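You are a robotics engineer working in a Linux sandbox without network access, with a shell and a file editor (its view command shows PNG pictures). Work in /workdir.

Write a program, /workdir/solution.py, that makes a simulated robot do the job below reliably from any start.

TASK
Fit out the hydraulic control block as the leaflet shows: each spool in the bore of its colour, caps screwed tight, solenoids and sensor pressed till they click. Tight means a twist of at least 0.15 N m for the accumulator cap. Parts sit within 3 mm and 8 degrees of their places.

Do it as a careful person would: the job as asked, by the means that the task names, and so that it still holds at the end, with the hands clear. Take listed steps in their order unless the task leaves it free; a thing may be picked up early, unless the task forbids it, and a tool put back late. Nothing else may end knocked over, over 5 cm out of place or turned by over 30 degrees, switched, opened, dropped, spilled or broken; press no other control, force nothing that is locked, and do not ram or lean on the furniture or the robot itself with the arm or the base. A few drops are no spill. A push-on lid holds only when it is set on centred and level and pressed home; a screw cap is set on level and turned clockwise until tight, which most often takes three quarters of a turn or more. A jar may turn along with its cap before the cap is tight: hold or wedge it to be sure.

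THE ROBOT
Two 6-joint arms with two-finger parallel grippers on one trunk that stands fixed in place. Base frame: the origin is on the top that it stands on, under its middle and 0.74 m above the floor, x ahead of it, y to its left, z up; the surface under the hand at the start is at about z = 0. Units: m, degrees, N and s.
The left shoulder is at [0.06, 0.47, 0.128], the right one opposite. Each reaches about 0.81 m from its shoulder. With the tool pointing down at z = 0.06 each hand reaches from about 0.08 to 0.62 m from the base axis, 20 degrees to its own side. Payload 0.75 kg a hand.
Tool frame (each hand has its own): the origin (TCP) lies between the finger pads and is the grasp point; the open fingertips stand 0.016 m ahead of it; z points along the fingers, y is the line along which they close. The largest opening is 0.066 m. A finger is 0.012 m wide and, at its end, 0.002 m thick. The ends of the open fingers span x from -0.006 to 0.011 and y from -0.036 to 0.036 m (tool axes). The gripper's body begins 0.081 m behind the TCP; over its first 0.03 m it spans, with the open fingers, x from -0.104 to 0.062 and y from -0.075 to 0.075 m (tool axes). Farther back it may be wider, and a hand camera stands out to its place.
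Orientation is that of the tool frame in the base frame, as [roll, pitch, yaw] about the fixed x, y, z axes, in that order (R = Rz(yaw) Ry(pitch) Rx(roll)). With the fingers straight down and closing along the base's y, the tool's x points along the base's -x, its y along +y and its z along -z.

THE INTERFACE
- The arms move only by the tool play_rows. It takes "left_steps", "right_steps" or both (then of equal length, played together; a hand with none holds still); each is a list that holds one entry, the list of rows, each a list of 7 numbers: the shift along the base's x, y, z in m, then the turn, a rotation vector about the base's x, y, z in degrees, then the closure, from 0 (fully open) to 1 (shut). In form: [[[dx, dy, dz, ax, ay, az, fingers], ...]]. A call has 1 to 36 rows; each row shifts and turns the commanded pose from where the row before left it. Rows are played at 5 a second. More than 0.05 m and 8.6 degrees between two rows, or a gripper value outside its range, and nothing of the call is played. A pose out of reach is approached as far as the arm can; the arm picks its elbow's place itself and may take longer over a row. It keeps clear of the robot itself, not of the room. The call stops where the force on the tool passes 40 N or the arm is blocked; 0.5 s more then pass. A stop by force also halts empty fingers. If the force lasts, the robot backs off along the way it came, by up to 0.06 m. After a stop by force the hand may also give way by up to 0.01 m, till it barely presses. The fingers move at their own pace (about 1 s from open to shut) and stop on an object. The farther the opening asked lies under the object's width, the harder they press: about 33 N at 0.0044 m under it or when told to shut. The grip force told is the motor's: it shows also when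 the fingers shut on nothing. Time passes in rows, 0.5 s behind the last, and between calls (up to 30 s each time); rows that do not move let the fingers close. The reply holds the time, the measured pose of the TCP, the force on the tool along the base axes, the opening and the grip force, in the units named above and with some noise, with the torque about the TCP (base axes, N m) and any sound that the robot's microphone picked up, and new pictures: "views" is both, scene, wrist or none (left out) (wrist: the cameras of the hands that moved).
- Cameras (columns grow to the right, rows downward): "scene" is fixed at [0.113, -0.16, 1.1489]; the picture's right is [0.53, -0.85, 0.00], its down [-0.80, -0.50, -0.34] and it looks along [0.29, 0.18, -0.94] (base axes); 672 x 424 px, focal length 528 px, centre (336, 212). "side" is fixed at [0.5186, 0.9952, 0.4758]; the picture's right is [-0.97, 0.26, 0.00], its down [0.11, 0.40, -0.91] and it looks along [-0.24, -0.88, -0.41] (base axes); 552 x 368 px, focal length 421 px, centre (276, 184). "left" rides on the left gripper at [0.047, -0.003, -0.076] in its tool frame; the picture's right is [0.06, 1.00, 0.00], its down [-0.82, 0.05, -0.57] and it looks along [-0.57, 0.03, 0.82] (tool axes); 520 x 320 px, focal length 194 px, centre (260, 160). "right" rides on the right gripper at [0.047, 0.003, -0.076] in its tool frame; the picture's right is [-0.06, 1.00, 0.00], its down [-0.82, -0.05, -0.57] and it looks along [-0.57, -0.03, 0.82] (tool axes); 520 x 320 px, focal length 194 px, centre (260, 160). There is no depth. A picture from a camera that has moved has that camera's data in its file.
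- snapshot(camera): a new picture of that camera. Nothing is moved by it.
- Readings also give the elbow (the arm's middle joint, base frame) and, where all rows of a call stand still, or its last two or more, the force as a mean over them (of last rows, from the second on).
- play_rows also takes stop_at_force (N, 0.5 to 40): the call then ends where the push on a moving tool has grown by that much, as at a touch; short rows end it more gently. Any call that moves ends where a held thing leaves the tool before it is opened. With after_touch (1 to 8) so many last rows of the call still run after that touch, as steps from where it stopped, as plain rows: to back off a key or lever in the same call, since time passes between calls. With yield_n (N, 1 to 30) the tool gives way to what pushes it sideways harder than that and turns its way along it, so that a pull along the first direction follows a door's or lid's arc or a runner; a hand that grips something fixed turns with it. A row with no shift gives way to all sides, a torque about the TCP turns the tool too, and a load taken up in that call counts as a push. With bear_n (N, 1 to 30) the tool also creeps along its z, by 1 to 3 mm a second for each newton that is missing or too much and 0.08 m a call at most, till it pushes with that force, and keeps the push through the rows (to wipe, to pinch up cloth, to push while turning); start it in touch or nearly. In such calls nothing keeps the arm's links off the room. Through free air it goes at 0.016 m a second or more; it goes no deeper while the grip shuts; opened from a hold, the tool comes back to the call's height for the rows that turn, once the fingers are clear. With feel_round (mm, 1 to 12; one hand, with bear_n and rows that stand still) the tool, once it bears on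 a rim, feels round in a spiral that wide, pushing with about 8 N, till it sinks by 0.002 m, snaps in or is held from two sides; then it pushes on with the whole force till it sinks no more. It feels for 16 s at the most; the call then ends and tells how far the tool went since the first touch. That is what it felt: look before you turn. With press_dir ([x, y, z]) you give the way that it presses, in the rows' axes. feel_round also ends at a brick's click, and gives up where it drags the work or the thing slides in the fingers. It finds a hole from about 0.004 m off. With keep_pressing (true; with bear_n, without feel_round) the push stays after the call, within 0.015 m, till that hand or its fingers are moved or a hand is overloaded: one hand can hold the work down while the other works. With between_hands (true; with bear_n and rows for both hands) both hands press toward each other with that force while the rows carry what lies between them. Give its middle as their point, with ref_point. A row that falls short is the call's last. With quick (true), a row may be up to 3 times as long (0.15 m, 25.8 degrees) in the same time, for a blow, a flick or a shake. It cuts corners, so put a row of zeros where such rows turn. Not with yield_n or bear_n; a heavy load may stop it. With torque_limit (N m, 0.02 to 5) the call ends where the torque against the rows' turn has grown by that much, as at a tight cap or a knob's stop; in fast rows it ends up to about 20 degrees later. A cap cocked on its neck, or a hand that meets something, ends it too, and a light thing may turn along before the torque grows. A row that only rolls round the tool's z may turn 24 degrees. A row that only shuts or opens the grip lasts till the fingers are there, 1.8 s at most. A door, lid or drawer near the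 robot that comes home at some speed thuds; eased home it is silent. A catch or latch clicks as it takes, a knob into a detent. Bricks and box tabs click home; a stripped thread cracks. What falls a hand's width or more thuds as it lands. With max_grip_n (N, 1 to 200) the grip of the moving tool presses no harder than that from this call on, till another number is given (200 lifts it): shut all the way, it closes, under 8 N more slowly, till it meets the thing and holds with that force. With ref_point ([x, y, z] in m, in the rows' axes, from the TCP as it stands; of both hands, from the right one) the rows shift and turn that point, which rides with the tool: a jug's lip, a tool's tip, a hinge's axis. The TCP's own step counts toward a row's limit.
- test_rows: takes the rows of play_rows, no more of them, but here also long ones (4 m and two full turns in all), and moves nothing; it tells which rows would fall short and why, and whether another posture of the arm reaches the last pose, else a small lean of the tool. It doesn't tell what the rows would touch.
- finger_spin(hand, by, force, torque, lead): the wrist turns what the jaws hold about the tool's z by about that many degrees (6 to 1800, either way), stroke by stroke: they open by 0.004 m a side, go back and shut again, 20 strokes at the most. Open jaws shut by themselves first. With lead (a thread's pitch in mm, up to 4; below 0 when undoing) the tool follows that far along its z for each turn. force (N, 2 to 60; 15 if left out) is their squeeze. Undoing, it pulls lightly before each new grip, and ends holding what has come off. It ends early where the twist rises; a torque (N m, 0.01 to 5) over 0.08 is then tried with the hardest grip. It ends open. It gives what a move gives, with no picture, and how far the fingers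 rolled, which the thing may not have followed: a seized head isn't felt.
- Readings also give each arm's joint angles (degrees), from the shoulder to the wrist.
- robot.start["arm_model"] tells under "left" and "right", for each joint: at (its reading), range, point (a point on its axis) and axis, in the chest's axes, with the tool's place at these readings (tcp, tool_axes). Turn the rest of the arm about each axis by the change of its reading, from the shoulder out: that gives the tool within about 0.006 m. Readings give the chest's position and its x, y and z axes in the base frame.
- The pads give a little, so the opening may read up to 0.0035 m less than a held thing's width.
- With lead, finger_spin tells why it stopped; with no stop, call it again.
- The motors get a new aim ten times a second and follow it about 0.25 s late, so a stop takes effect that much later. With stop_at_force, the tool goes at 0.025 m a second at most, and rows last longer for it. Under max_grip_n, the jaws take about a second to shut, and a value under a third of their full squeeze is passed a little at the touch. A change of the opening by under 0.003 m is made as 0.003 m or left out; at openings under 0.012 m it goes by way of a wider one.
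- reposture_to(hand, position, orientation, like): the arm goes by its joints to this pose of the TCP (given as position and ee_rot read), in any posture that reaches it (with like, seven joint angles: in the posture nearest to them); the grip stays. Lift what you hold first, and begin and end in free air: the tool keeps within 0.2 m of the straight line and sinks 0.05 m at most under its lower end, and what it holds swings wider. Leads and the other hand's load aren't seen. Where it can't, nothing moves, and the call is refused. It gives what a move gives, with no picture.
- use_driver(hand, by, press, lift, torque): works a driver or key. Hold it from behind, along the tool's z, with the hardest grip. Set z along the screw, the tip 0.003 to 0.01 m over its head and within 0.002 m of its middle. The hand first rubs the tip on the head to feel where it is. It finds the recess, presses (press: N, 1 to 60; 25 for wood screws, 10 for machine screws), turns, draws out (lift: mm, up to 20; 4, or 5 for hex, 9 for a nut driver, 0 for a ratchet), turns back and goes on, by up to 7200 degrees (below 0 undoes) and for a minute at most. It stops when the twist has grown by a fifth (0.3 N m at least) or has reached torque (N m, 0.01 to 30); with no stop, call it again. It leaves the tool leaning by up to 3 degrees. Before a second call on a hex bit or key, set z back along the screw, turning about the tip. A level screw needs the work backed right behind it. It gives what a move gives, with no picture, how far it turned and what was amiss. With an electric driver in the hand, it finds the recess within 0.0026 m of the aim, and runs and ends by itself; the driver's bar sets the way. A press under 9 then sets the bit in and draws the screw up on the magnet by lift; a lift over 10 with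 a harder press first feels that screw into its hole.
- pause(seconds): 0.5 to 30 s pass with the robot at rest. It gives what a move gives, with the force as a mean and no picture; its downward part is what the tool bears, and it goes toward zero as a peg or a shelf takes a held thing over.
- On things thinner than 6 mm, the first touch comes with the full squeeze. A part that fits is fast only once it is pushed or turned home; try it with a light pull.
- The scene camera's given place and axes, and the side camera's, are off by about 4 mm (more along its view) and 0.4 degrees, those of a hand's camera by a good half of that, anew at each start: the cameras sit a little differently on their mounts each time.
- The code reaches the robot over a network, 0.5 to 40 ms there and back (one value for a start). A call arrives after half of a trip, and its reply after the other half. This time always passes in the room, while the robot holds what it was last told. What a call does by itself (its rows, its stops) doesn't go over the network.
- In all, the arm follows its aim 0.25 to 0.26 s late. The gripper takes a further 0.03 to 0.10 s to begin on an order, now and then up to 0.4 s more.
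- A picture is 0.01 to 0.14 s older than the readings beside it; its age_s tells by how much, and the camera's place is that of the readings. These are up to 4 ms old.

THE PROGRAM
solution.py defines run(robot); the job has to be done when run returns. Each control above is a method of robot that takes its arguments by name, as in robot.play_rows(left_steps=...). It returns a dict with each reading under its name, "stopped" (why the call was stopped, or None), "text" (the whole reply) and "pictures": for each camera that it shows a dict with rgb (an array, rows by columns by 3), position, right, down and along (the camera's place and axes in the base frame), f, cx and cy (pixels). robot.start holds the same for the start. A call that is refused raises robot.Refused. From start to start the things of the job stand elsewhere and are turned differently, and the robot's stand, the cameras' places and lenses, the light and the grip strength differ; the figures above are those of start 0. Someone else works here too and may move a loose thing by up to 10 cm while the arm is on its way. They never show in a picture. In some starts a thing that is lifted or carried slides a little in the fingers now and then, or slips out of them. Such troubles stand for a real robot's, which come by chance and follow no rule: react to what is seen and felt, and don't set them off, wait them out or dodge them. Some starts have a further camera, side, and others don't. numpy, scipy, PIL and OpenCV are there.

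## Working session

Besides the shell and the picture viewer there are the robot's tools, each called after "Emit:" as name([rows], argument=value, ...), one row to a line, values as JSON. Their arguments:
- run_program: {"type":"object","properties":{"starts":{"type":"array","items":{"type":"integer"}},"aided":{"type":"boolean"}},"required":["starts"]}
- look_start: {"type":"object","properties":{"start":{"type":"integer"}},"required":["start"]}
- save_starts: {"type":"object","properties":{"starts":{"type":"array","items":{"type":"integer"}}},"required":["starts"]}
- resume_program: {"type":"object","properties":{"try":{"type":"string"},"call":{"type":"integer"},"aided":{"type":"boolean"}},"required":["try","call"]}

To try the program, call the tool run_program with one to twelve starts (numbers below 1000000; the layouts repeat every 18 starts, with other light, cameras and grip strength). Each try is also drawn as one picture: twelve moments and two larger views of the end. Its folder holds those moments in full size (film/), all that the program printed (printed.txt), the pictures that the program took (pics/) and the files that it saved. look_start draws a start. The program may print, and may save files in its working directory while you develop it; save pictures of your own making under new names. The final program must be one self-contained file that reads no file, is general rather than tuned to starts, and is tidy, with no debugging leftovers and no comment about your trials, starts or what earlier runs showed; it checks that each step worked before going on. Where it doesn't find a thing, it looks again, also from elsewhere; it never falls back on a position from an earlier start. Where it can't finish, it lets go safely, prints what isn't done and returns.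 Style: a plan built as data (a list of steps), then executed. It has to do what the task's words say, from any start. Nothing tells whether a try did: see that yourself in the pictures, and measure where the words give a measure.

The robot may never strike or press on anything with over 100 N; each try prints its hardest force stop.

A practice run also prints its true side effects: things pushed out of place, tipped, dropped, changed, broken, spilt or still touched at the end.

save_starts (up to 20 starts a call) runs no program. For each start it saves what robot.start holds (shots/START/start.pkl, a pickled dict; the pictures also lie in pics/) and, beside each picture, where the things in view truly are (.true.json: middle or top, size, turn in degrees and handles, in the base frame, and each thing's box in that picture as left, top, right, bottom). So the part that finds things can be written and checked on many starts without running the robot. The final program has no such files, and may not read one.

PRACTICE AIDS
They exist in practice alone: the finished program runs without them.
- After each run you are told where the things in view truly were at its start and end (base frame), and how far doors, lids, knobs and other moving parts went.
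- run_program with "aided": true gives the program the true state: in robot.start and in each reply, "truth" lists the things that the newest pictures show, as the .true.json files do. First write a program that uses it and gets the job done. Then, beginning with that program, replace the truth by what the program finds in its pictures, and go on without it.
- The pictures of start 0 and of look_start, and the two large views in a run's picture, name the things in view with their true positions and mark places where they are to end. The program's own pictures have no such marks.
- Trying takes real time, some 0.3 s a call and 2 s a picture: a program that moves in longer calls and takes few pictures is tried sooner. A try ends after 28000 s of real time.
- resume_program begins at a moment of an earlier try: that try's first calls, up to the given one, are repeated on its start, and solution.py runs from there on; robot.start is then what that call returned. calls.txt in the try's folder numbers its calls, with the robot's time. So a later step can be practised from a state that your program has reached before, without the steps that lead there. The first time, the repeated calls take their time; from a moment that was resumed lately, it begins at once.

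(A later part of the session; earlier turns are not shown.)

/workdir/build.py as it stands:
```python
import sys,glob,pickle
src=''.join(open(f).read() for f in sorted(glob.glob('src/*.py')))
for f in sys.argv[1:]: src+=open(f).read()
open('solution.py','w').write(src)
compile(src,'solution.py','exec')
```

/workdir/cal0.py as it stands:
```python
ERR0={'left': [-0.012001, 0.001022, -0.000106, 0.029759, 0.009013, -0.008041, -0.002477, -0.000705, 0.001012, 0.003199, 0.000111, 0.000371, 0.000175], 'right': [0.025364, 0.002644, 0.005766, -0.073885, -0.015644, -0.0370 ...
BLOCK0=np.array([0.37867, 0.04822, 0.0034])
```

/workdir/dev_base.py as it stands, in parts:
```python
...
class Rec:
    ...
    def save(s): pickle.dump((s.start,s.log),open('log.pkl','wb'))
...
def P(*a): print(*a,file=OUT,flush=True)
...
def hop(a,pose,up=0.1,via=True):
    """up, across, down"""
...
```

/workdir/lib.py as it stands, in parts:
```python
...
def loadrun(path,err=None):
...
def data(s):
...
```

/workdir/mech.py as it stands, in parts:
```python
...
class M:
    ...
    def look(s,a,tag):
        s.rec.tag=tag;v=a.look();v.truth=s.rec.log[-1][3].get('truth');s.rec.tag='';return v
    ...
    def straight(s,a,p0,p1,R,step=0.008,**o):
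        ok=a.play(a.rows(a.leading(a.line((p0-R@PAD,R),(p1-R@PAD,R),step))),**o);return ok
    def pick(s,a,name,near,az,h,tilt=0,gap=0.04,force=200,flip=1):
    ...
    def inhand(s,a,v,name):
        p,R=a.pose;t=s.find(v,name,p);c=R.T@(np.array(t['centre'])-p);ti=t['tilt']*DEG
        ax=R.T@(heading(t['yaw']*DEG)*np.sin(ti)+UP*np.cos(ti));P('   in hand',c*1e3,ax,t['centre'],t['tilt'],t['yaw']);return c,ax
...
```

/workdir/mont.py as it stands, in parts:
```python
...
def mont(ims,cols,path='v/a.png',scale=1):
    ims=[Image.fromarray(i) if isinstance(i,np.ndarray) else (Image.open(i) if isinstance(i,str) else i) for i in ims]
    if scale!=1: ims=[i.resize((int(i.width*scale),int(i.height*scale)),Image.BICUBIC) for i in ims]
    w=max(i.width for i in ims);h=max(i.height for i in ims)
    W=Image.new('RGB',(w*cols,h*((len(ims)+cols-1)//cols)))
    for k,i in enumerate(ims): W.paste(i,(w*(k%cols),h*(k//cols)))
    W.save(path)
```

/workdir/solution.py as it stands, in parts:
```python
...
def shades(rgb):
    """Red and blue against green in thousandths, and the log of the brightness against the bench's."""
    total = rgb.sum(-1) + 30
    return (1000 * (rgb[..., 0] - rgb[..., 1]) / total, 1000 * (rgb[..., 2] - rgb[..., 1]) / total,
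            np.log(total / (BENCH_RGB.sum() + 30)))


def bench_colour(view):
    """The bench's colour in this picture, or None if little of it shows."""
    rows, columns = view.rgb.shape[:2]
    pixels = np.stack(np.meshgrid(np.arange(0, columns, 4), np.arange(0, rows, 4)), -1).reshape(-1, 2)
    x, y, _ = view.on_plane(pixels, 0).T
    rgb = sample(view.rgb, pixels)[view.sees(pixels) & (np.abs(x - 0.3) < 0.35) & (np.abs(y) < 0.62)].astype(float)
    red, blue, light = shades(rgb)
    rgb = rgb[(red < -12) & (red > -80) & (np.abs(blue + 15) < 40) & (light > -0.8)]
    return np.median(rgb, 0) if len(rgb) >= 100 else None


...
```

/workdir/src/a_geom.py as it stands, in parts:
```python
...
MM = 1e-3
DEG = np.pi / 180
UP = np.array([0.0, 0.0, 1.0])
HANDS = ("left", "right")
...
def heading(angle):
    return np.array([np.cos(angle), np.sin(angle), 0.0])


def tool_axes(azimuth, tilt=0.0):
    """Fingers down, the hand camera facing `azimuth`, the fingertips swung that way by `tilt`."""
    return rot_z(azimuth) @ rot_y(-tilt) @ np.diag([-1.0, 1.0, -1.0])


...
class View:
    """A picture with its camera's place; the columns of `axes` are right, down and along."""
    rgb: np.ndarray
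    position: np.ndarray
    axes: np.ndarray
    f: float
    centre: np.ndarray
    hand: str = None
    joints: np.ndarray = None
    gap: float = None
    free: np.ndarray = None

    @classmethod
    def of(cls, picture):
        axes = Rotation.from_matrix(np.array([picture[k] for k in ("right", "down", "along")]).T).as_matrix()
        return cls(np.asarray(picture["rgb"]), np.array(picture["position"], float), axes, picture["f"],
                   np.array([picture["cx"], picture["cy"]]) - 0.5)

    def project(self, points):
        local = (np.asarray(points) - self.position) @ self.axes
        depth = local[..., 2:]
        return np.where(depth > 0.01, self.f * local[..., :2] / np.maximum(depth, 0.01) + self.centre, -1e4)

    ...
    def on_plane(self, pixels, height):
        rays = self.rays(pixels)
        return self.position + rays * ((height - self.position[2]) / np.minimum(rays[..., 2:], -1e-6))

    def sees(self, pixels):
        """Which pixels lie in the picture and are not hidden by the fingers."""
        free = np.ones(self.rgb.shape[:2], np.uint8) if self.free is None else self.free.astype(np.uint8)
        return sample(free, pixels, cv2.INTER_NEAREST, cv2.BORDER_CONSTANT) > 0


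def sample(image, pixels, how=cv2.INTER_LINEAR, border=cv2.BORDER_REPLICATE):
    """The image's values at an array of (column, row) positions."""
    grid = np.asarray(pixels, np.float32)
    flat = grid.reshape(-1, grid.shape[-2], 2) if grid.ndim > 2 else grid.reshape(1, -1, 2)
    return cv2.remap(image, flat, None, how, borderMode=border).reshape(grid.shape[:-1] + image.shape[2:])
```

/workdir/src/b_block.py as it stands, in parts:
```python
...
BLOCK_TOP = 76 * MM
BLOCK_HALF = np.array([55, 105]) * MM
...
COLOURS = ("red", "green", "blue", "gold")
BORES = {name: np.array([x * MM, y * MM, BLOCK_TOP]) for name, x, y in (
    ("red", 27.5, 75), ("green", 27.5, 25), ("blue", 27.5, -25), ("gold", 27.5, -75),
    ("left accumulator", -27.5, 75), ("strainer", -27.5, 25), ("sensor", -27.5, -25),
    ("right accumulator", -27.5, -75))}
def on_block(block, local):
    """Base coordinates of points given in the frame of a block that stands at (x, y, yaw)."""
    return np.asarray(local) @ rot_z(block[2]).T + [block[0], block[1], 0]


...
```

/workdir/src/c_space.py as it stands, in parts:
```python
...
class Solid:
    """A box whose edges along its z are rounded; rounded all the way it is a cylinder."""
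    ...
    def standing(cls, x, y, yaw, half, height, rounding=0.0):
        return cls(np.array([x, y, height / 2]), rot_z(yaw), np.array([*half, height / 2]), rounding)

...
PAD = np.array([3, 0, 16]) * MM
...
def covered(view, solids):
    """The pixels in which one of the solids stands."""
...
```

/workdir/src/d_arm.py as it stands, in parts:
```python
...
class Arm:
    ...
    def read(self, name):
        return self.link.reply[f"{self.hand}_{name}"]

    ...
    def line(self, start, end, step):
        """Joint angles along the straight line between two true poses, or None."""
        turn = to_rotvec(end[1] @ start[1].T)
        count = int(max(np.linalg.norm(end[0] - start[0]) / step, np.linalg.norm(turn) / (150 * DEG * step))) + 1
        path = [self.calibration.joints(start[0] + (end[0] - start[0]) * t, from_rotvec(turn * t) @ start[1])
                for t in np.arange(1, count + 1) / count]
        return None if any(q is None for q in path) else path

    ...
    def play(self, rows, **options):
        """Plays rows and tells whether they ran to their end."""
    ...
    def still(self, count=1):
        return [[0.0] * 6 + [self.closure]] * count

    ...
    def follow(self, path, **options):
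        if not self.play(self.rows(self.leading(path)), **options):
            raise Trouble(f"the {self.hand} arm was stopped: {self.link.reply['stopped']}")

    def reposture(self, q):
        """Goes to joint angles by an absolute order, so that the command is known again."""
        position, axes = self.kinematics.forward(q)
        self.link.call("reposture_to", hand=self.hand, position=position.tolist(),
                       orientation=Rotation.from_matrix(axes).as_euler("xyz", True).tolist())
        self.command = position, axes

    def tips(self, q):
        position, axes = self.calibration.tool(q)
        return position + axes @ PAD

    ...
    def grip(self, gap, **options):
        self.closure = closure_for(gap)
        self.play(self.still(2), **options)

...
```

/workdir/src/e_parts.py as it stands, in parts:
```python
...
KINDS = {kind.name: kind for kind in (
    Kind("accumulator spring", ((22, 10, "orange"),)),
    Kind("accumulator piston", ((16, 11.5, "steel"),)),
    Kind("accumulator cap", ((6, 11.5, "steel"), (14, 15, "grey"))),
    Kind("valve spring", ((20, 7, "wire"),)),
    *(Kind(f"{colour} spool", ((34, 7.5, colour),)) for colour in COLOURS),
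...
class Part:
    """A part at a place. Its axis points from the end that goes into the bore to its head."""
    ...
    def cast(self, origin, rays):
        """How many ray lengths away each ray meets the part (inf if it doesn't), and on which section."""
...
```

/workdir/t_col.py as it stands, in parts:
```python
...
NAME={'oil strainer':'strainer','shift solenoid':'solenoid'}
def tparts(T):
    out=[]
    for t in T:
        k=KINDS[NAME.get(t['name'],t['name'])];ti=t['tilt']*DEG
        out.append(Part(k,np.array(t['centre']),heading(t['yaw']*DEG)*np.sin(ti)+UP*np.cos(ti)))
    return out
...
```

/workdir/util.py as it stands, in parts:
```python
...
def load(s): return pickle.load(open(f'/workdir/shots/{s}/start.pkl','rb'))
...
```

```bash
cd /workdir && cut -c1-200 runs/013_start0/out.txt | tail -n +11
```

```text
   in hand [ 4.48  2.07 16.54] [-0.  0. -1.] [0.353, 0.124, 0.079] 0 175.0
   let go tips [352.2 121.3  80.2] F [-3.4, 4.4, -2.4] gap 0.0302 grip 0.0 None {}
    {'name': 'accumulator spring', 'centre': [0.353, 0.124, 0.041], 'size': [0.02, 0.02, 0.022], 'yaw': 175.0, 'tilt': 0, 'foot_top_z': [0.03, 0.052]}
accumulator piston [0.14, 0.287, 0.008] [0.023, 0.023, 0.016] 96.0 0
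   down tips [140.6 286.3   8.4] F [-1.4, 3.7, -0.4] gap 0.0401 grip 0.1 None {}
   shut tips [140.8 286.    8.5] F [-1.1, 2.5, 0.4] gap 0.0217 grip 33.7 None {}
   up tips [140.4 285.8  67.4] F [1.6, -1.9, -1.3] gap 0.0215 grip 32.3 None {}
   in hand [ 3.21  1.99 16.41] [-0. -0. -1.] [0.142, 0.287, 0.067] 0 96.0
   over tips [350.  122.7  96.1] F [-1.7, 1.4, -2.3] gap 0.0215 grip 33.2 None {}
   in hand [ 3.39  1.63 15.14] [-0.  0. -1.] [0.351, 0.124, 0.097] 0 106.0
   bore [350.92 123.13  76.  ]
   aim [349.52 121.69  78.41]
   in tips [350.3 121.1  83.3] F [0.0, -0.4, 5.7] gap 0.0217 grip 33.4 None {}
   in hand [ 3.28  1.12 15.31] [ 0.01  0.01 -1.  ] [0.351, 0.122, 0.084] 1 105.0
   let go tips [350.8 120.2  83.2] F [1.7, -1.2, 1.0] gap 0.0327 grip 0.1 None {}
    {'name': 'accumulator piston', 'centre': [0.353, 0.126, 0.078], 'size': [0.023, 0.023, 0.016], 'yaw': 97.0, 'tilt': 21, 'foot_top_z': [0.066, 0.091]}
valve spring [0.192, 0.188, 0.01] [0.014, 0.014, 0.02] -171.0 0
   down tips [192.8 188.1  10.7] F [-0.5, 0.9, -1.8] gap 0.0395 grip 0.2 None {}
   shut tips [192.9 188.4  10.9] F [-0.9, 3.3, -0.5] gap 0.0125 grip 32.9 None {}
   up tips [192.4 187.2  70.9] F [0.6, -2.0, -0.6] gap 0.0125 grip 32.7 None {}
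   in hand [ 2.85  1.77 16.92] [ 0. -0. -1.] [0.194, 0.188, 0.07] 0 -172.0
   over tips [405.2 121.4  99.2] F [4.0, -4.0, 1.3] gap 0.0125 grip 32.7 None {}
   in hand [ 2.26  1.75 17.19] [-0.  0. -1.] [0.407, 0.122, 0.098] 0 -162.0
   bore [405.91 123.31  76.  ]
   aim [404.46 122.29  77.92]
   in tips [405.9 123.3  84.3] F [-1.3, 1.0, 3.0] gap 0.0127 grip 33.1 None {}
   in hand [ 2.82  1.23 16.27] [-0.01  0.   -1.  ] [0.407, 0.124, 0.084] 0 -163.0
   let go tips [406.3 122.6  84.3] F [0.0, 0.8, 0.5] gap 0.0249 grip 0.1 None {}
    {'name': 'valve spring', 'centre': [0.407, 0.125, 0.023], 'size': [0.014, 0.014, 0.02], 'yaw': -174.0, 'tilt': 0, 'foot_top_z': [0.013, 0.033]}
red spool [0.507, 0.418, 0.017] [0.015, 0.015, 0.034] -40.0 0
   down tips [506.6 418.9  26.3] F [-3.3, -0.3, -1.8] gap 0.0397 grip 0.1 None {}
   shut tips [507.1 419.   26.3] F [1.0, 0.3, -0.6] gap 0.0139 grip 32.9 None {}
   up tips [507.6 418.3  83.3] F [-0.2, 0.0, -1.1] gap 0.0139 grip 33.5 None {}
   in hand [ 3.65 -0.27 25.25] [-0.01 -0.01 -1.  ] [0.507, 0.418, 0.074] 1 -40.0
   over tips [406.3 123.1 115.3] F [1.0, -1.4, 0.6] gap 0.0139 grip 32.6 None {}
   in hand [ 4.65  0.95 24.27] [-0.02 -0.01 -1.  ] [0.406, 0.125, 0.107] 1 -91.0
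   bore [405.91 123.31  76.  ]
   aim [406.54 122.99  82.25]
   in tips [406.8 123.2  82.8] F [1.1, -0.5, -1.1] gap 0.0139 grip 33.1 None {}
   in hand [ 4.3   1.32 24.76] [-0.02 -0.01 -1.  ] [0.407, 0.125, 0.074] 1 -90.0
   let go tips [407.  123.4  82.9] F [-0.5, 0.7, -0.1] gap 0.0249 grip 0.0 None {}
    {'name': 'red spool', 'centre': [0.407, 0.125, 0.05], 'size': [0.015, 0.015, 0.034], 'yaw': -82.0, 'tilt': 0, 'foot_top_z': [0.033, 0.067]}
  no cap ['valve spring', 'red spool', 'valve spring', 'green spool', 'valve spring', 'blue spool', 'valve spring', 'gold spool', 'accumulator spring', 'accumulator piston', 'accumulator spring', 'acc
```

```bash
cd /workdir
cat mont.py; python3 -c "
exec(open('lib.py').read())
ims=[]
for s in (1,4,5,7,9,10):
    st,L=pickle.load(open(f'runs/009_start{s}/log.pkl','rb'))
    ims.append([r for n,t,k,r in L if t=='fixed'][0]['pictures']['scene']['rgb'])
mont(ims,3,scale=0.8)
"
```

```text
from PIL import Image
import numpy as np
def mont(ims,cols,path='v/a.png',scale=1):
    ims=[Image.fromarray(i) if isinstance(i,np.ndarray) else (Image.open(i) if isinstance(i,str) else i) for i in ims]
    if scale!=1: ims=[i.resize((int(i.width*scale),int(i.height*scale)),Image.BICUBIC) for i in ims]
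    w=max(i.width for i in ims);h=max(i.height for i in ims)
    W=Image.new('RGB',(w*cols,h*((len(ims)+cols-1)//cols)))
    for k,i in enumerate(ims): W.paste(i,(w*(k%cols),h*(k//cols)))
    W.save(path)
```

View /workdir/v/a.png

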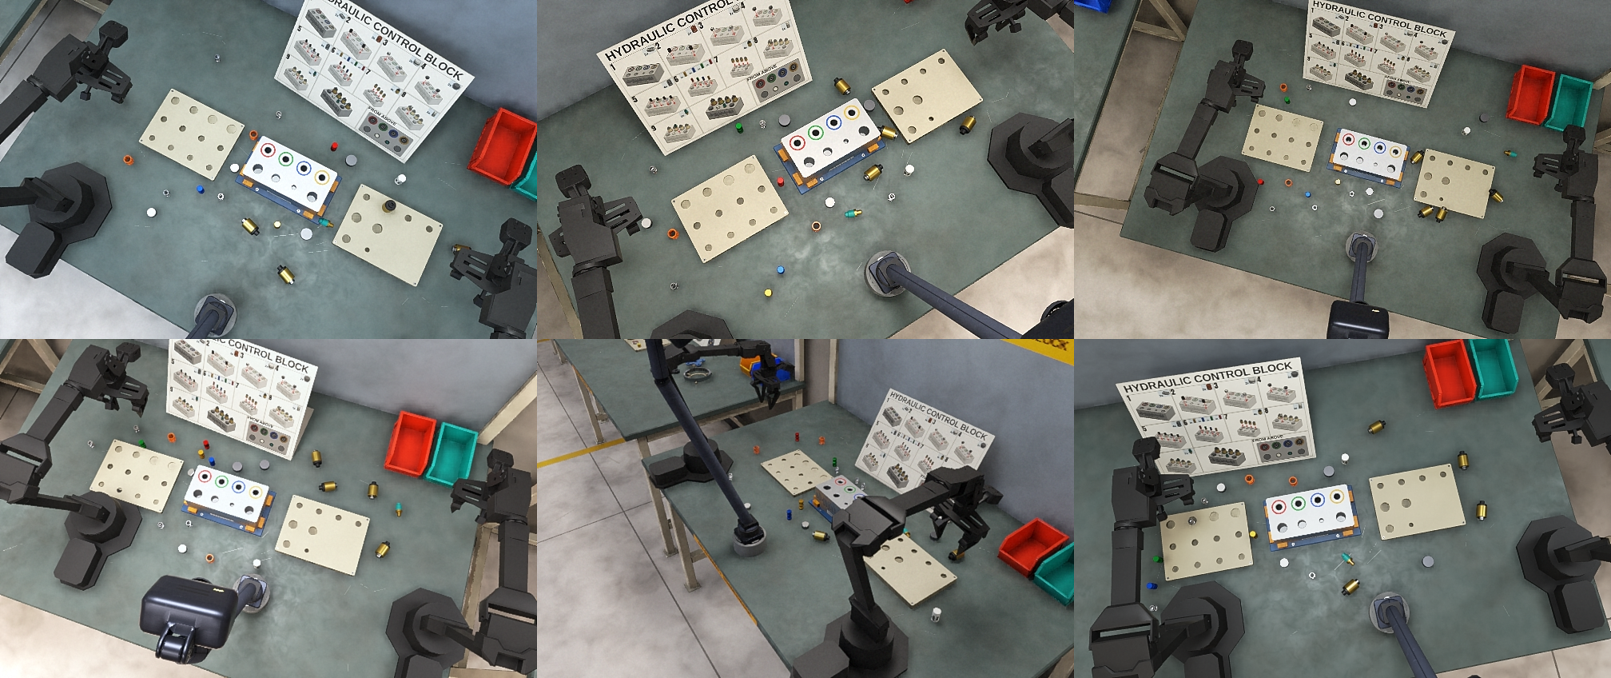

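```bash
cd /workdir && cat > e13.py <<'EOF'
def trials(m,a,name,h,bore,half,tilt,cases,az=-50):
    R=tool_axes(az*DEG,tilt*DEG);b=on_block(BLOCK0,BORES[bore])+[0.0012,0.0015,0]
    for mode,dx,dy in cases:
        off=R@(PAD-h[0])+[dx*MM,dy*MM,0];over=b+UP*(half+0.012)+off
        hop(a,(over-R@PAD,R)) if np.linalg.norm(a.tips(a.joints)-over)>0.03 else a.follow(a.line(a.pose,(over-R@PAD,R),0.01))
        def where():
            p,Rr=a.pose;return ((p+Rr@h[0]-b-UP*half)*1e3).round(1)
        t0=m.link.reply['time_s'];ex=''
        if mode=='push':
            m.straight(a,over,over-UP*0.010,R,0.004);w0=where();ok=m.straight(a,over-UP*0.010,over-UP*0.018,R,0.002);w1=where();F1=a.read('ft_force')
            if w1[2]>-3.5: m.straight(a,over-UP*0.018,over-UP*0.026,R,0.002)
        elif mode=='feel':
            m.straight(a,over,over-UP*0.010,R,0.004);w0=w1=where();F1=None
            a.play(a.still(4),bear_n=5,feel_round=5,press_dir=[0,0,-1]);ex={k:v for k,v in m.link.reply.items() if not k.startswith(('left_','right','chest','left j')) and k not in('text','pictures','truth','time_s')}
        P(mode,dx,dy,w0,w1,F1,where(),a.read('ft_force'),'%.1f'%(m.link.reply['time_s']-t0),ex)
        a.play([[0,0,0.008,0,0,0,a.closure]]*4);a.reposture(a.joints)
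        v=m.look(a,'trial');h=m.inhand(a,v,name)
    return h
def run(robot):
    m=M(robot);a=m.arms['left']
    C=[('push',0,0),('push',1,1),('push',-1,1),('push',-1.5,-1.5),('push',1.5,-1.5),('feel',2,0),('feel',0,-2.5),('feel',-2.5,2.5)]
    try:
        h=m.pick(a,'accumulator piston',(0.14,0.287),-60,0.009);h=trials(m,a,'accumulator piston',h,'left accumulator',0.008,0,C);a.grip(0.04)
    finally: m.rec.save()
EOF
python3 build.py dev_base.py cal0.py mech.py e13.py
```

```text
(no output)
```

Emit:
run_program(starts=[0], aided=true)

```text
start 0: the program ran to its end; ended at 136 s after 67 calls; force stops 0; side effects: none; picture: runs/014_start0/film.png
truly, at the start (base frame, m): valve spring middle [0.432, 0.517, 0.01], turned 69.0 degrees; red spool middle [0.507, 0.418, 0.017], turned -40.0 degrees; valve spring middle [0.618, 0.271, 0.01], turned -29.0 degrees; green spool middle [0.274, 0.301, 0.017], turned 58.0 degrees; valve spring middle [0.192, 0.188, 0.01], turned -171.0 degrees; blue spool middle [0.356, 0.541, 0.017], turned 148.0 degrees; valve spring middle [0.271, 0.145, 0.01], turned 42.0 degrees; gold spool middle [0.252, 0.025, 0.017], turned -82.0 degrees; accumulator spring middle [0.303, 0.184, 0.011], turned 165.0 degrees; accumulator piston middle [0.14, 0.287, 0.008], turned 96.0 degrees; accumulator spring middle [0.549, 0.456, 0.011], turned 24.0 degrees; accumulator piston middle [0.253, 0.512, 0.008], turned -50.0 degrees; oil strainer middle [0.469, -0.399, 0.018], turned 177.0 degrees; shift solenoid middle [0.186, 0.069, 0.014], turned 36.0 degrees; shift solenoid middle [0.148, -0.062, 0.014], turned 132.0 degrees; shift solenoid middle [0.48, -0.139, 0.014], turned -106.0 degrees
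truly, at the end (base frame, m): valve spring middle [0.432, 0.517, 0.01], turned 69.0 degrees; red spool middle [0.507, 0.418, 0.017], turned -40.0 degrees; valve spring middle [0.618, 0.271, 0.01], turned -29.0 degrees; green spool middle [0.274, 0.301, 0.017], turned 58.0 degrees; valve spring middle [0.192, 0.188, 0.01], turned -171.0 degrees; blue spool middle [0.356, 0.541, 0.017], turned 148.0 degrees; valve spring middle [0.271, 0.145, 0.01], turned 42.0 degrees; gold spool middle [0.252, 0.025, 0.017], turned -82.0 degrees; accumulator spring middle [0.303, 0.184, 0.011], turned 165.0 degrees; accumulator piston middle [0.343, 0.113, 0.084], turned 97.0 degrees; accumulator spring middle [0.549, 0.456, 0.011], turned 24.0 degrees; accumulator piston middle [0.253, 0.512, 0.008], turned -50.0 degrees; oil strainer middle [0.469, -0.399, 0.018], turned 177.0 degrees; shift solenoid middle [0.186, 0.069, 0.014], turned 36.0 degrees; shift solenoid middle [0.148, -0.062, 0.014], turned 132.0 degrees; shift solenoid middle [0.48, -0.139, 0.014], turned -106.0 degrees
```

```bash
cd /workdir && cut -c1-420 runs/014_start0/out.txt | tail -n +5
```

```text
   in hand [ 2.99  2.24 15.64] [ 0.02  0.   -1.  ] [0.142, 0.288, 0.069] 1 96.0
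push 0 0 [0.1 0.4 1. ] [ 0.9  1.2 -6.3] [-1.6, 1.8, -1.8] [ 0.9  1.2 -6.3] [-1.6, 1.8, -1.8] 3.5 
   in hand [ 2.81  1.31 15.58] [ 0.04  0.01 -1.  ] [0.352, 0.125, 0.097] 1 106.0
push 1 1 [0.7 1.9 1.4] [ 0.8  0.7 -2.2] [-0.4, -0.3, 3.2] [ 0.3  0.7 -7.9] [-4.0, 4.6, 0.3] 5.2 
   in hand [ 2.7   1.69 15.67] [ 0.04  0.01 -1.  ] [0.352, 0.127, 0.09] 1 106.0
push -1 1 [-1.1  0.7  1.8] [ 0.1  1.  -5.3] [-0.1, 1.3, -1.4] [ 0.1  1.  -5.3] [-0.1, 1.3, -1.4] 3.5 
   in hand [ 2.17  1.15 14.95] [ 0.04  0.01 -1.  ] [0.351, 0.126, 0.099] 1 106.0
push -1.5 -1.5 [-2.5 -0.8  1.2] [ 0.4 -0.2 -1.9] [-2.8, 5.1, -0.9] [ 0.4 -0.2 -7.4] [1.2, -0.3, 10.8] 5.2 
   in hand [ 2.67  1.57 15.08] [ 0.06  0.01 -1.  ] [0.35, 0.127, 0.09] 2 106.0
push 1.5 -1.5 [ 1.5 -1.7  2.8] [ 1.6 -0.9 -2.6] [-0.9, 0.7, 6.0] [ 1.9 -0.9 -6.7] [-3.1, 4.8, 2.2] 5.2 
   in hand [ 2.94  1.95 11.02] [ 0.31  0.18 -0.93] [0.354, 0.124, 0.098] 20 99.0
feel 2 0 [ 2.3 -0.6  2.3] [ 2.3 -0.6  2.3] None [-0.6  1.4 -2.8] [-1.1, 4.7, 0.1] 19.2 {'stopped': None, 'the left tool went since the first touch': [-0.0037, 0.0035, -0.0012]}
   in hand [ 3.16  1.76 10.92] [ 0.31  0.18 -0.94] [0.348, 0.127, 0.097] 20 99.0
feel 0 -2.5 [ 0.9 -3.   2.9] [ 0.9 -3.   2.9] None [-0.3  1.5 -3.1] [-1.7, 2.5, -1.5] 18.5 {'stopped': 'stopped in row 4 (left hand): it sank and bears again, or is held from two sides; the commanded pose is now the measured one', 'the left tool went since the first touch': [-0.0031, 0.0048, -0.0026], 'stopped in row 4 (left hand)': 'it sank and bears again, or is held from two sides; the commanded pose is now the me
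   in hand [ 3.68  1.24 10.68] [ 0.28  0.18 -0.94] [0.35, 0.127, 0.099] 19 98.0
feel -2.5 2.5 [-2.3  2.9  1.8] [-2.3  2.9  1.8] None [ 0.9 -0.8 -2.9] [6.4, 6.0, 11.8] 19.5 {'stopped': None, 'the left tool went since the first touch': [0.0016, -0.0021, 0.0003]}
   in hand [ 3.61  1.65 11.02] [ 0.29  0.18 -0.94] [0.34, 0.117, 0.093] 19 98.0
```

```bash
cd /workdir
python3 - <<'EOF'
exec(open('lib.py').read());exec(open('t_col.py').read().split("if __name__")[0].split('\n',1)[1])
from collections import defaultdict
C=defaultdict(list)
for s in (1,4,7,9,10,13,16):
    b,V,T,arms=data(s)
    print(s,len(T),sorted({t['name'] for t in T}-{'valve spring','accumulator spring','accumulator piston','shift solenoid','oil strainer'}-{c+' spool' for c in COLOURS}))
    seen=set()
    for p in tparts([t for t in T if NAME.get(t['name'],t['name']) in KINDS]):
        if p.kind.name in seen: continue
        seen.add(p.kind.name)
        vs=[v for v in V if v.sees(v.project(p.centre+np.array([[0,0,0],[.02,0,0],[-.02,0,0],[0,.02,0],[0,-.02,0]]))).all() and not covered(v,[Solid.standing(*b,BLOCK_HALF,BLOCK_TOP)])[tuple(v.project(p.centre).astype(int)[::-1])]]
        if not vs: continue
        v=min(vs,key=lambda v:np.linalg.norm(v.position-p.centre));u=v.project(p.centre)
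        C[p.kind.name].append(cv2.resize(cv2.getRectSubPix(np.ascontiguousarray(v.rgb),(50,50),tuple(u)),(110,110),interpolation=cv2.INTER_CUBIC))
ims=[]
for k in ('valve spring','accumulator piston','strainer','gold spool','green spool','solenoid','accumulator spring','red spool'): ims+=(C[k]+[np.zeros((110,110,3),'u1')]*7)[:7]
mont(ims,14)
EOF
```

```text
1 16 []
4 16 []
7 16 []
9 16 []
10 16 []
13 16 []
16 16 []
```

View /workdir/v/a.png

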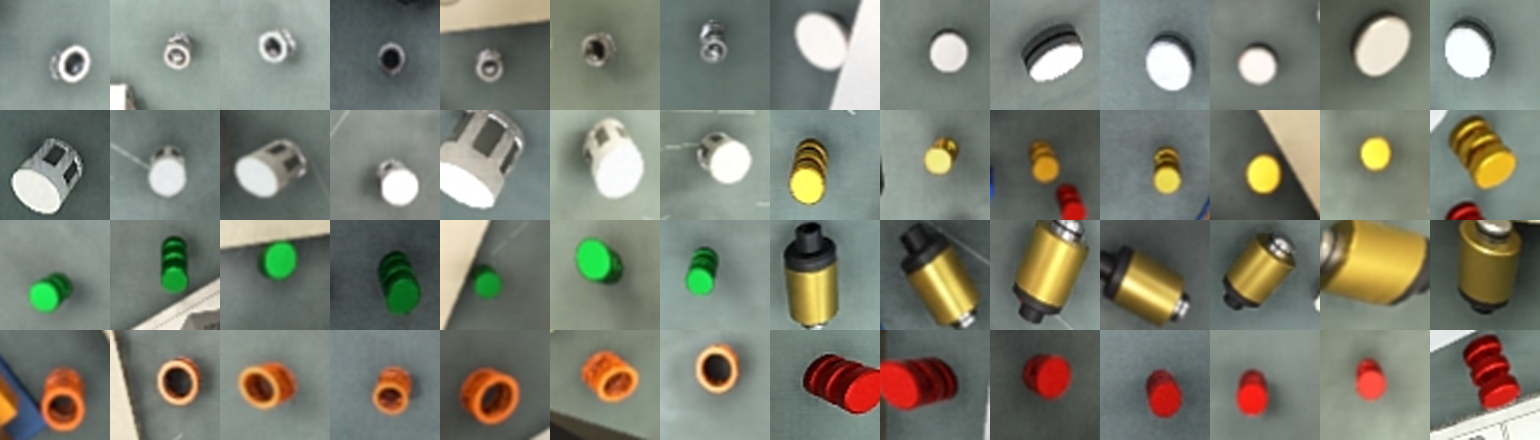

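```bash
cd /workdir && cat > src/f_colour.py <<'EOF'

# ---------------------------------------------------------------- colours

BENCH_RGB = np.array([112.0, 124.0, 119.0])
LABELS = ("hidden", "bench", "tray", "white", "grey", "black", "red", "orange", "gold", "green", "teal", "blue")
HIDDEN, BENCH, TRAY, WHITE, GREY, BLACK = range(6)
# For each vivid colour: the range of its hue in degrees and the least strength of its tint.
HUES = {"red": (-14, 25, 80), "orange": (-50, -14, 100), "gold": (-105, -50, 100), "green": (-158, -115, 75),
        "teal": (-200, -158, 75), "blue": (80, 140, 75)}


def shades(rgb):
    """Red and blue against green in thousandths, and the log of the brightness against the bench's."""
    total = rgb.sum(-1) + 30
    return (1000 * (rgb[..., 0] - rgb[..., 1]) / total, 1000 * (rgb[..., 2] - rgb[..., 1]) / total,
            np.log(total / float(BENCH_RGB.sum() + 30)))


def bench_colour(view):
    """The bench's colour in this picture, or None if little of it shows."""
    rows, columns = view.rgb.shape[:2]
    pixels = np.stack(np.meshgrid(np.arange(0, columns, 4), np.arange(0, rows, 4)), -1).reshape(-1, 2)
    x, y, _ = view.on_plane(pixels, 0).T
    rgb = sample(view.rgb, pixels)[view.sees(pixels) & (np.abs(x - 0.3) < 0.35) & (np.abs(y) < 0.62)].astype(float)
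    red, blue, light = shades(rgb)
    rgb = rgb[(red < -12) & (red > -80) & (np.abs(blue + 15) < 40) & (light > -0.8)]
    return np.median(rgb, 0) if len(rgb) >= 100 else None


def colour_cast(views):
    """The bench's colour as one camera shows it."""
    colours = [colour for colour in map(bench_colour, views) if colour is not None]
    return np.median(colours, 0) if colours else BENCH_RGB


def label_pixels(view, cast):
    """Gives each pixel of the view one of the LABELS."""
    own = bench_colour(view)
    level = BENCH_RGB.sum() / (cast if own is None else own).sum()
    balance = np.float32(BENCH_RGB / cast * cast.sum() / BENCH_RGB.sum())
    rgb = cv2.GaussianBlur(view.rgb.astype(np.float32), (0, 0), 0.6)
    unclipped = np.clip((252 - rgb.max(-1, keepdims=True)) / 17, 0, 1)
    red, blue, light = shades(rgb * (1 + (balance - 1) * unclipped) * np.float32(level))
    free = np.ones(light.shape, bool) if view.free is None else view.free
    neutral = 0.6 * (red + 31) + 0.8 * (blue + 13)
    benchlike = (free & (np.hypot(red + 31, blue + 13) < 14)).astype(np.float32)
    around = cv2.blur(light * benchlike, (31, 31)) / (cv2.blur(benchlike, (31, 31)) + 0.01)
    labels = np.full(light.shape, BENCH, np.uint8)
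    labels[(neutral > 16) | (np.abs(light - around) > 0.27) | (light > 0.55)] = GREY
    labels[(labels == GREY) & (light > 0.35)] = WHITE
    labels[(labels == GREY) & (light - around < -0.4)] = BLACK
    labels[(red > -14) & (blue < -17) & (light > -0.5)] = TRAY
    tint, hue = np.hypot(red + 12, blue + 12), np.degrees(np.arctan2(blue, red))
    for name, (low, high, least) in HUES.items():
        labels[(tint > least) & ((hue - low) % 360 < high - low)] = LABELS.index(name)
    view.labels = labels * free
    return view
EOF
sed -i 's/    free: np.ndarray = None/    free: np.ndarray = None\n    labels: np.ndarray = None/' src/a_geom.py
cat >> lib.py <<'EOF'
PAL=np.array([(40,0,60),(60,75,68),(200,170,120),(255,255,255),(160,160,170),(0,0,0),(255,0,0),(255,130,0),(255,230,0),(0,200,0),(0,220,220),(0,60,255)],'u1')
NAME={'oil strainer':'strainer','shift solenoid':'solenoid','pressure sensor':'sensor'}
def tparts(T):
    out=[]
    for t in T:
        k=KINDS.get(NAME.get(t['name'],t['name']));ti=t['tilt']*DEG
        if k: out.append(Part(k,np.array(t['centre']),heading(t['yaw']*DEG)*np.sin(ti)+UP*np.cos(ti)))
    return out
def labelled(V):
    for h in HANDS:
        c=colour_cast([v for v in V if v.hand==h])
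        for v in V:
            if v.hand==h: label_pixels(v,c)
    return V
EOF
python3 - <<'EOF'
exec(open('lib.py').read())
ims=[]
for s in (4,9,13):
    b,V,T,arms=data(s);t=time.time();labelled(V);print(s,b,time.time()-t)
    xs,ys=np.arange(0.8,-0.1,-0.003),np.arange(0.7,-0.7,-0.003)
    for z in (0,0.012):
        G=np.stack([*np.meshgrid(xs,ys,indexing='ij'),np.full((len(xs),len(ys)),z)],-1);cnt=np.zeros(G.shape[:2]+(12,))
        for v in V:
            l=sample(v.labels,v.project(G),cv2.INTER_NEAREST,cv2.BORDER_CONSTANT);w=(0.25/np.linalg.norm(G-v.position,axis=-1))**2
            cnt+=np.eye(12)[l]*w[...,None]
        cnt[...,0]=0.02;cnt[...,1]*=3
        ims.append(PAL[cnt.argmax(-1)])
mont(ims[0::2]+ims[1::2],3)
EOF
```

```text
4 [ 0.33 -0.04  0.01] 2.666696310043335
9 [ 0.34 -0.05  0.01] 2.508169174194336
13 [0.38 0.1  0.01] 2.514777660369873
```

View /workdir/v/a.png

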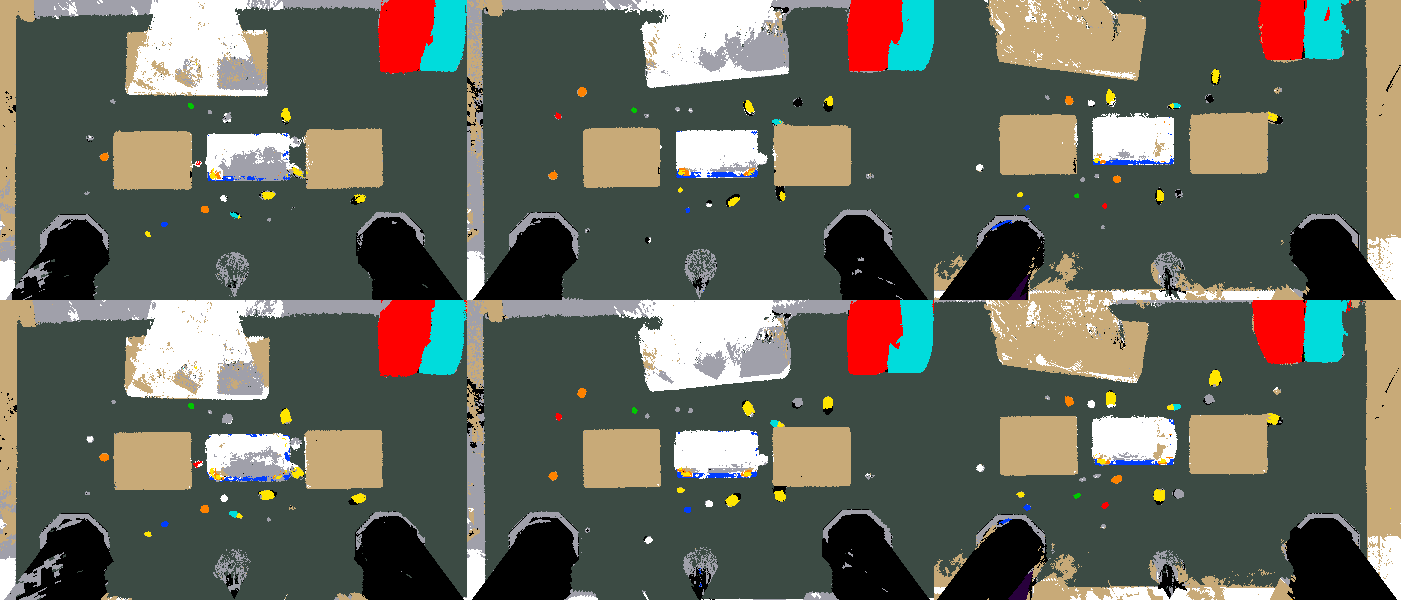

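```bash
cd /workdir && cat > t_furn.py <<'EOF'
exec(open('lib.py').read())
def votes(V,G):
    cnt=np.zeros(G.shape[:-1]+(12,),'f4')
    for v in V:
        l=sample(v.labels,v.project(G),cv2.INTER_NEAREST,cv2.BORDER_CONSTANT);w=(0.25/np.linalg.norm(G-v.position,axis=-1))**2
        cnt+=np.eye(12,dtype='f4')[l]*w[...,None]
    cnt[...,0]=0.02;return cnt
def grid(xs,ys,z): return np.stack([*np.meshgrid(xs,ys,indexing='ij'),np.full((len(xs),len(ys)),z)],-1)
def patches(m,w,G):
    m=cv2.morphologyEx(m.astype('u1'),cv2.MORPH_OPEN,np.ones((w,w)));n,l=cv2.connectedComponents(m);return [G[l==i][:,:2] for i in range(1,n)]
ims=[]
for s in (1,4,7,9,10,13,16):
    b,V,T,arms=data(s);labelled(V);print(s,b*[1,1,57.3])
    G=grid(np.arange(-0.15,0.15,0.001),np.arange(-0.5,0.5,0.001),0.012);c=votes(V,on_block(b,G))
    for p in patches(c.argmax(-1)==TRAY,25,G):
        if len(p)>20000: print('  tray',[np.round(x,1) for x in cv2.minAreaRect(np.float32(p*1e3))])
    G=grid(np.arange(0.45,0.8,0.003),np.arange(-0.7,0.5,0.003),0);c=votes(V,G);c[...,1]*=3;l=c.argmax(-1)
    for p in patches((l==6)|(l==10),10,G): print('  bin',p.min(0),p.max(0))
    if s in(4,16):
        for z in (0.004,0.012,0.02,0.03):
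            c=votes(V,on_block(b,grid(np.arange(0.09,-0.09,-0.001),np.arange(0.15,-0.15,-0.001),z)));c[...,1:3]*=5;im=PAL[c.argmax(-1)];im[::10,::10]=(255,0,255);im[90,150]=0;ims.append(im)
mont(ims,4,scale=1.3)
EOF
python3 t_furn.py
```

```text
1 [ 0.39 -0.   -0.04]
  tray [array([  -9. , -285.5]), array([180., 237.]), np.float64(0.0)]
  tray [array([ -9.5, 286.5]), array([233., 177.]), np.float64(90.0)]
  bin [ 0.64 -0.63] [ 0.8  -0.39]
4 [ 0.33 -0.04  0.31]
  tray [array([  -8. , -288.5]), array([231., 178.]), np.float64(90.0)]
  tray [array([ -8.5, 287. ]), array([175., 236.]), np.float64(0.0)]
  bin [ 0.59 -0.69] [ 0.8  -0.43]
7 [0.23 0.15 0.52]
  tray [array([-12., 286.]), array([232., 178.]), np.float64(90.0)]
  tray [array([  -9.5, -282.5]), array([221., 175.]), np.float64(90.0)]
  bin [ 0.48 -0.48] [ 0.73 -0.2 ]
9 [ 0.34 -0.05  0.31]
  tray [array([  -9.1, -284.4]), array([236.2, 179.6]), np.float64(89.6)]
  tray [array([-11.1, 285. ]), array([175.6, 233.3]), np.float64(0.4)]
  bin [ 0.59 -0.7 ] [ 0.8  -0.44]
10 [ 0.28  0.15 -0.03]
  tray [array([  -9.6, -284.2]), array([235.6, 178.8]), np.float64(89.5)]
  tray [array([ -9. , 286.5]), array([233., 176.]), np.float64(90.0)]
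  bin [ 0.53 -0.5 ] [ 0.8  -0.21]
13 [0.38 0.1  0.39]
  tray [array([ -11.5, -284.5]), array([233., 181.]), np.float64(90.0)]
  tray [array([-11., 285.]), array([234., 178.]), np.float64(90.0)]
  bin [ 0.63 -0.52] [ 0.8  -0.27]
16 [ 0.37 -0.1   0.35]
  tray [array([  -9., -283.]), array([182., 240.]), np.float64(0.0)]
  tray [array([-10.5, 286.5]), array([235., 177.]), np.float64(90.0)]
  bin [ 0.62 -0.7 ] [ 0.8  -0.49]
```

View /workdir/v/a.png

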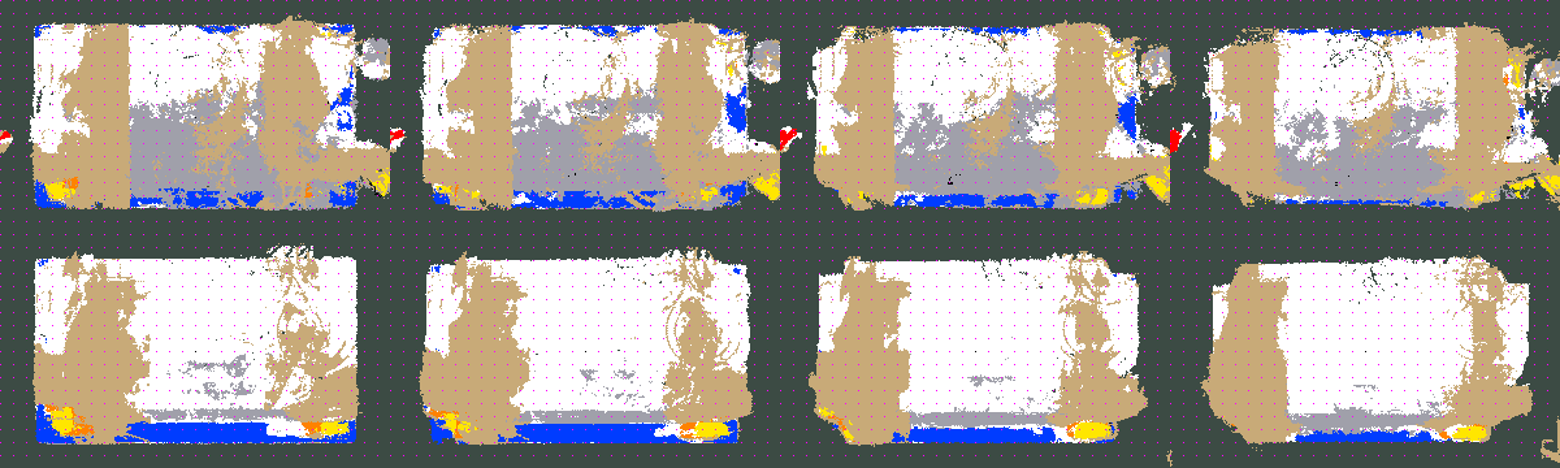

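```bash
cd /workdir && cat >> lib.py <<'EOF'
def wire(im,v,so,col=(255,0,255),k=1):
    c=np.array([[x,y,z] for x in(-1,1) for y in(-1,1) for z in(-1,1)])*so.half@so.axes.T+so.centre
    for i in range(8):
        for j in (1,2,4):
            if not i&j:
                u=v.project(np.linspace(c[i],c[i|j],30));u=u[u[:,0]>-9999]
                if len(u)>1: cv2.polylines(im,[((u+0.5)*k*8-4).astype('i4')],False,col,1,cv2.LINE_AA,3)
    return im
EOF
python3 - <<'EOF'
exec(open('lib.py').read())
b,V,T,arms=data(7);ims=[]
vs=sorted([v for v in V if v.tag=='cal'],key=lambda v:v.position[2])
def ok(v): return v.sees(v.project(on_block(b,np.array([[-.06,.12,.01],[-.06,-.12,.01],[.06,.12,.01],[.06,-.12,.01]])))).sum()>=2 and np.linalg.norm(v.position[:2]-b[:2])>0.15
for v in [v for v in vs if ok(v)][:2]:
    im=cv2.resize(np.ascontiguousarray(v.rgb),None,fx=3,fy=3,interpolation=cv2.INTER_CUBIC)
    wire(im,v,Solid.standing(*b,(0.071,0.124),0.008),(255,0,255),3);wire(im,v,Solid.standing(*b,(0.067,0.119),0.024),(0,255,0),3)
    u=(v.project(on_block(b,[0,0,0.03]))*3).astype(int);x0=max(0,u[0]-330);y0=max(0,u[1]-200);ims.append(im[y0:y0+400,x0:x0+660])
st,L=pickle.load(open('runs/009_start7/log.pkl','rb'))
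for n,t,k,r in L:
    if t=='fixed':
        v=View.of(list(r['pictures'].values())[0]);im=np.ascontiguousarray(v.rgb).copy();wire(im,v,Solid.standing(0.58,-0.335,0,(0.1,0.13),0.08));ims.append(im)
mont(ims,2)
EOF
```

```text
(no output)
```

View /workdir/v/a.png

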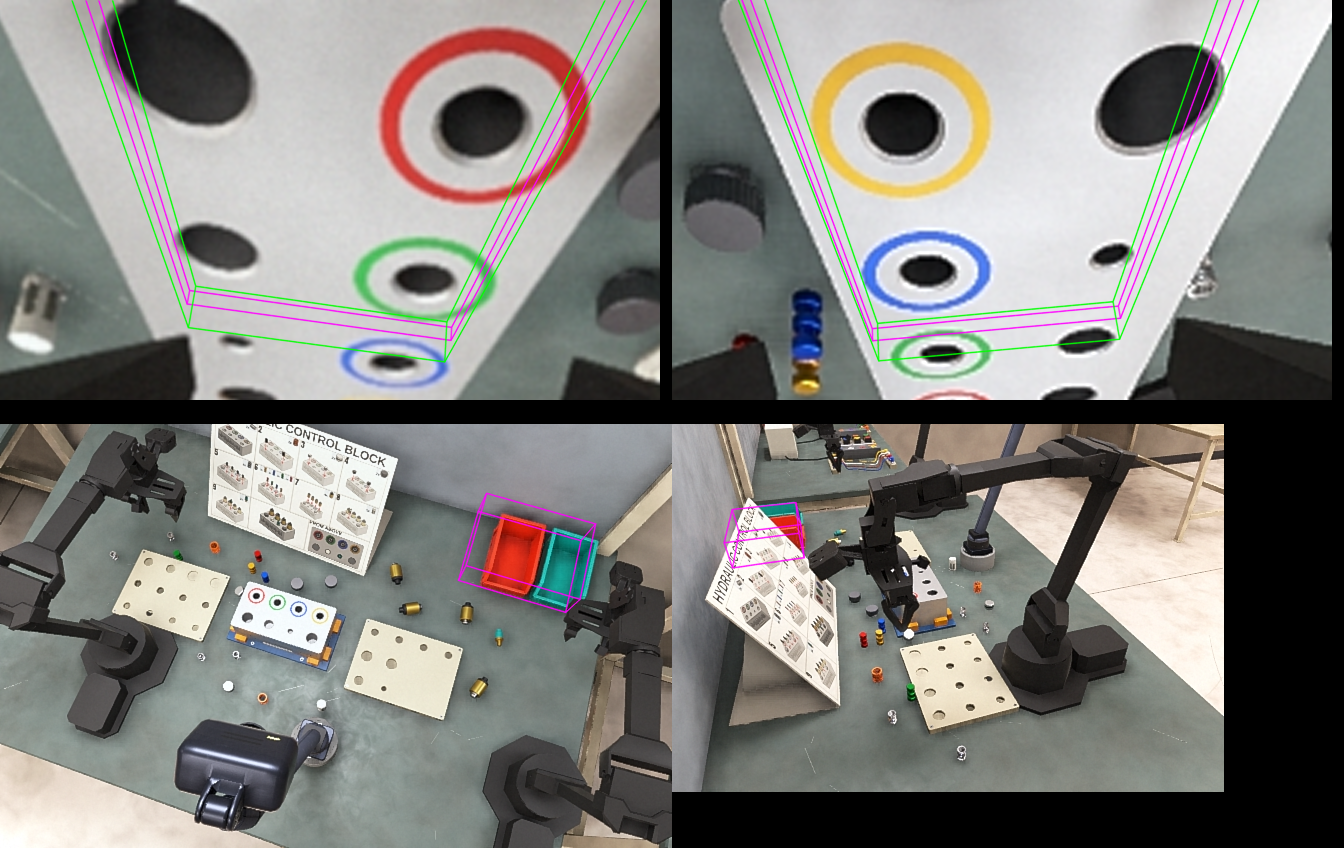

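```bash
cd /workdir && python3 - <<'EOF'
exec(open('lib.py').read())
s,L,arms,V=loadrun('runs/013_start0',ERR0);ims=[];b=BLOCK0
for i in (0,1,15):
    v=V[i];im=cv2.resize(np.ascontiguousarray(v.rgb),None,fx=3,fy=3,interpolation=cv2.INTER_CUBIC)
    wire(im,v,Solid.standing(*b,(0.071,0.124),0.008),(255,0,255),3);wire(im,v,Solid.standing(*b,(0.067,0.117),0.024),(0,255,0),3)
    ims.append(im[200:720,540:1040])
mont(ims,3)
EOF
```

```text
(no output)
```

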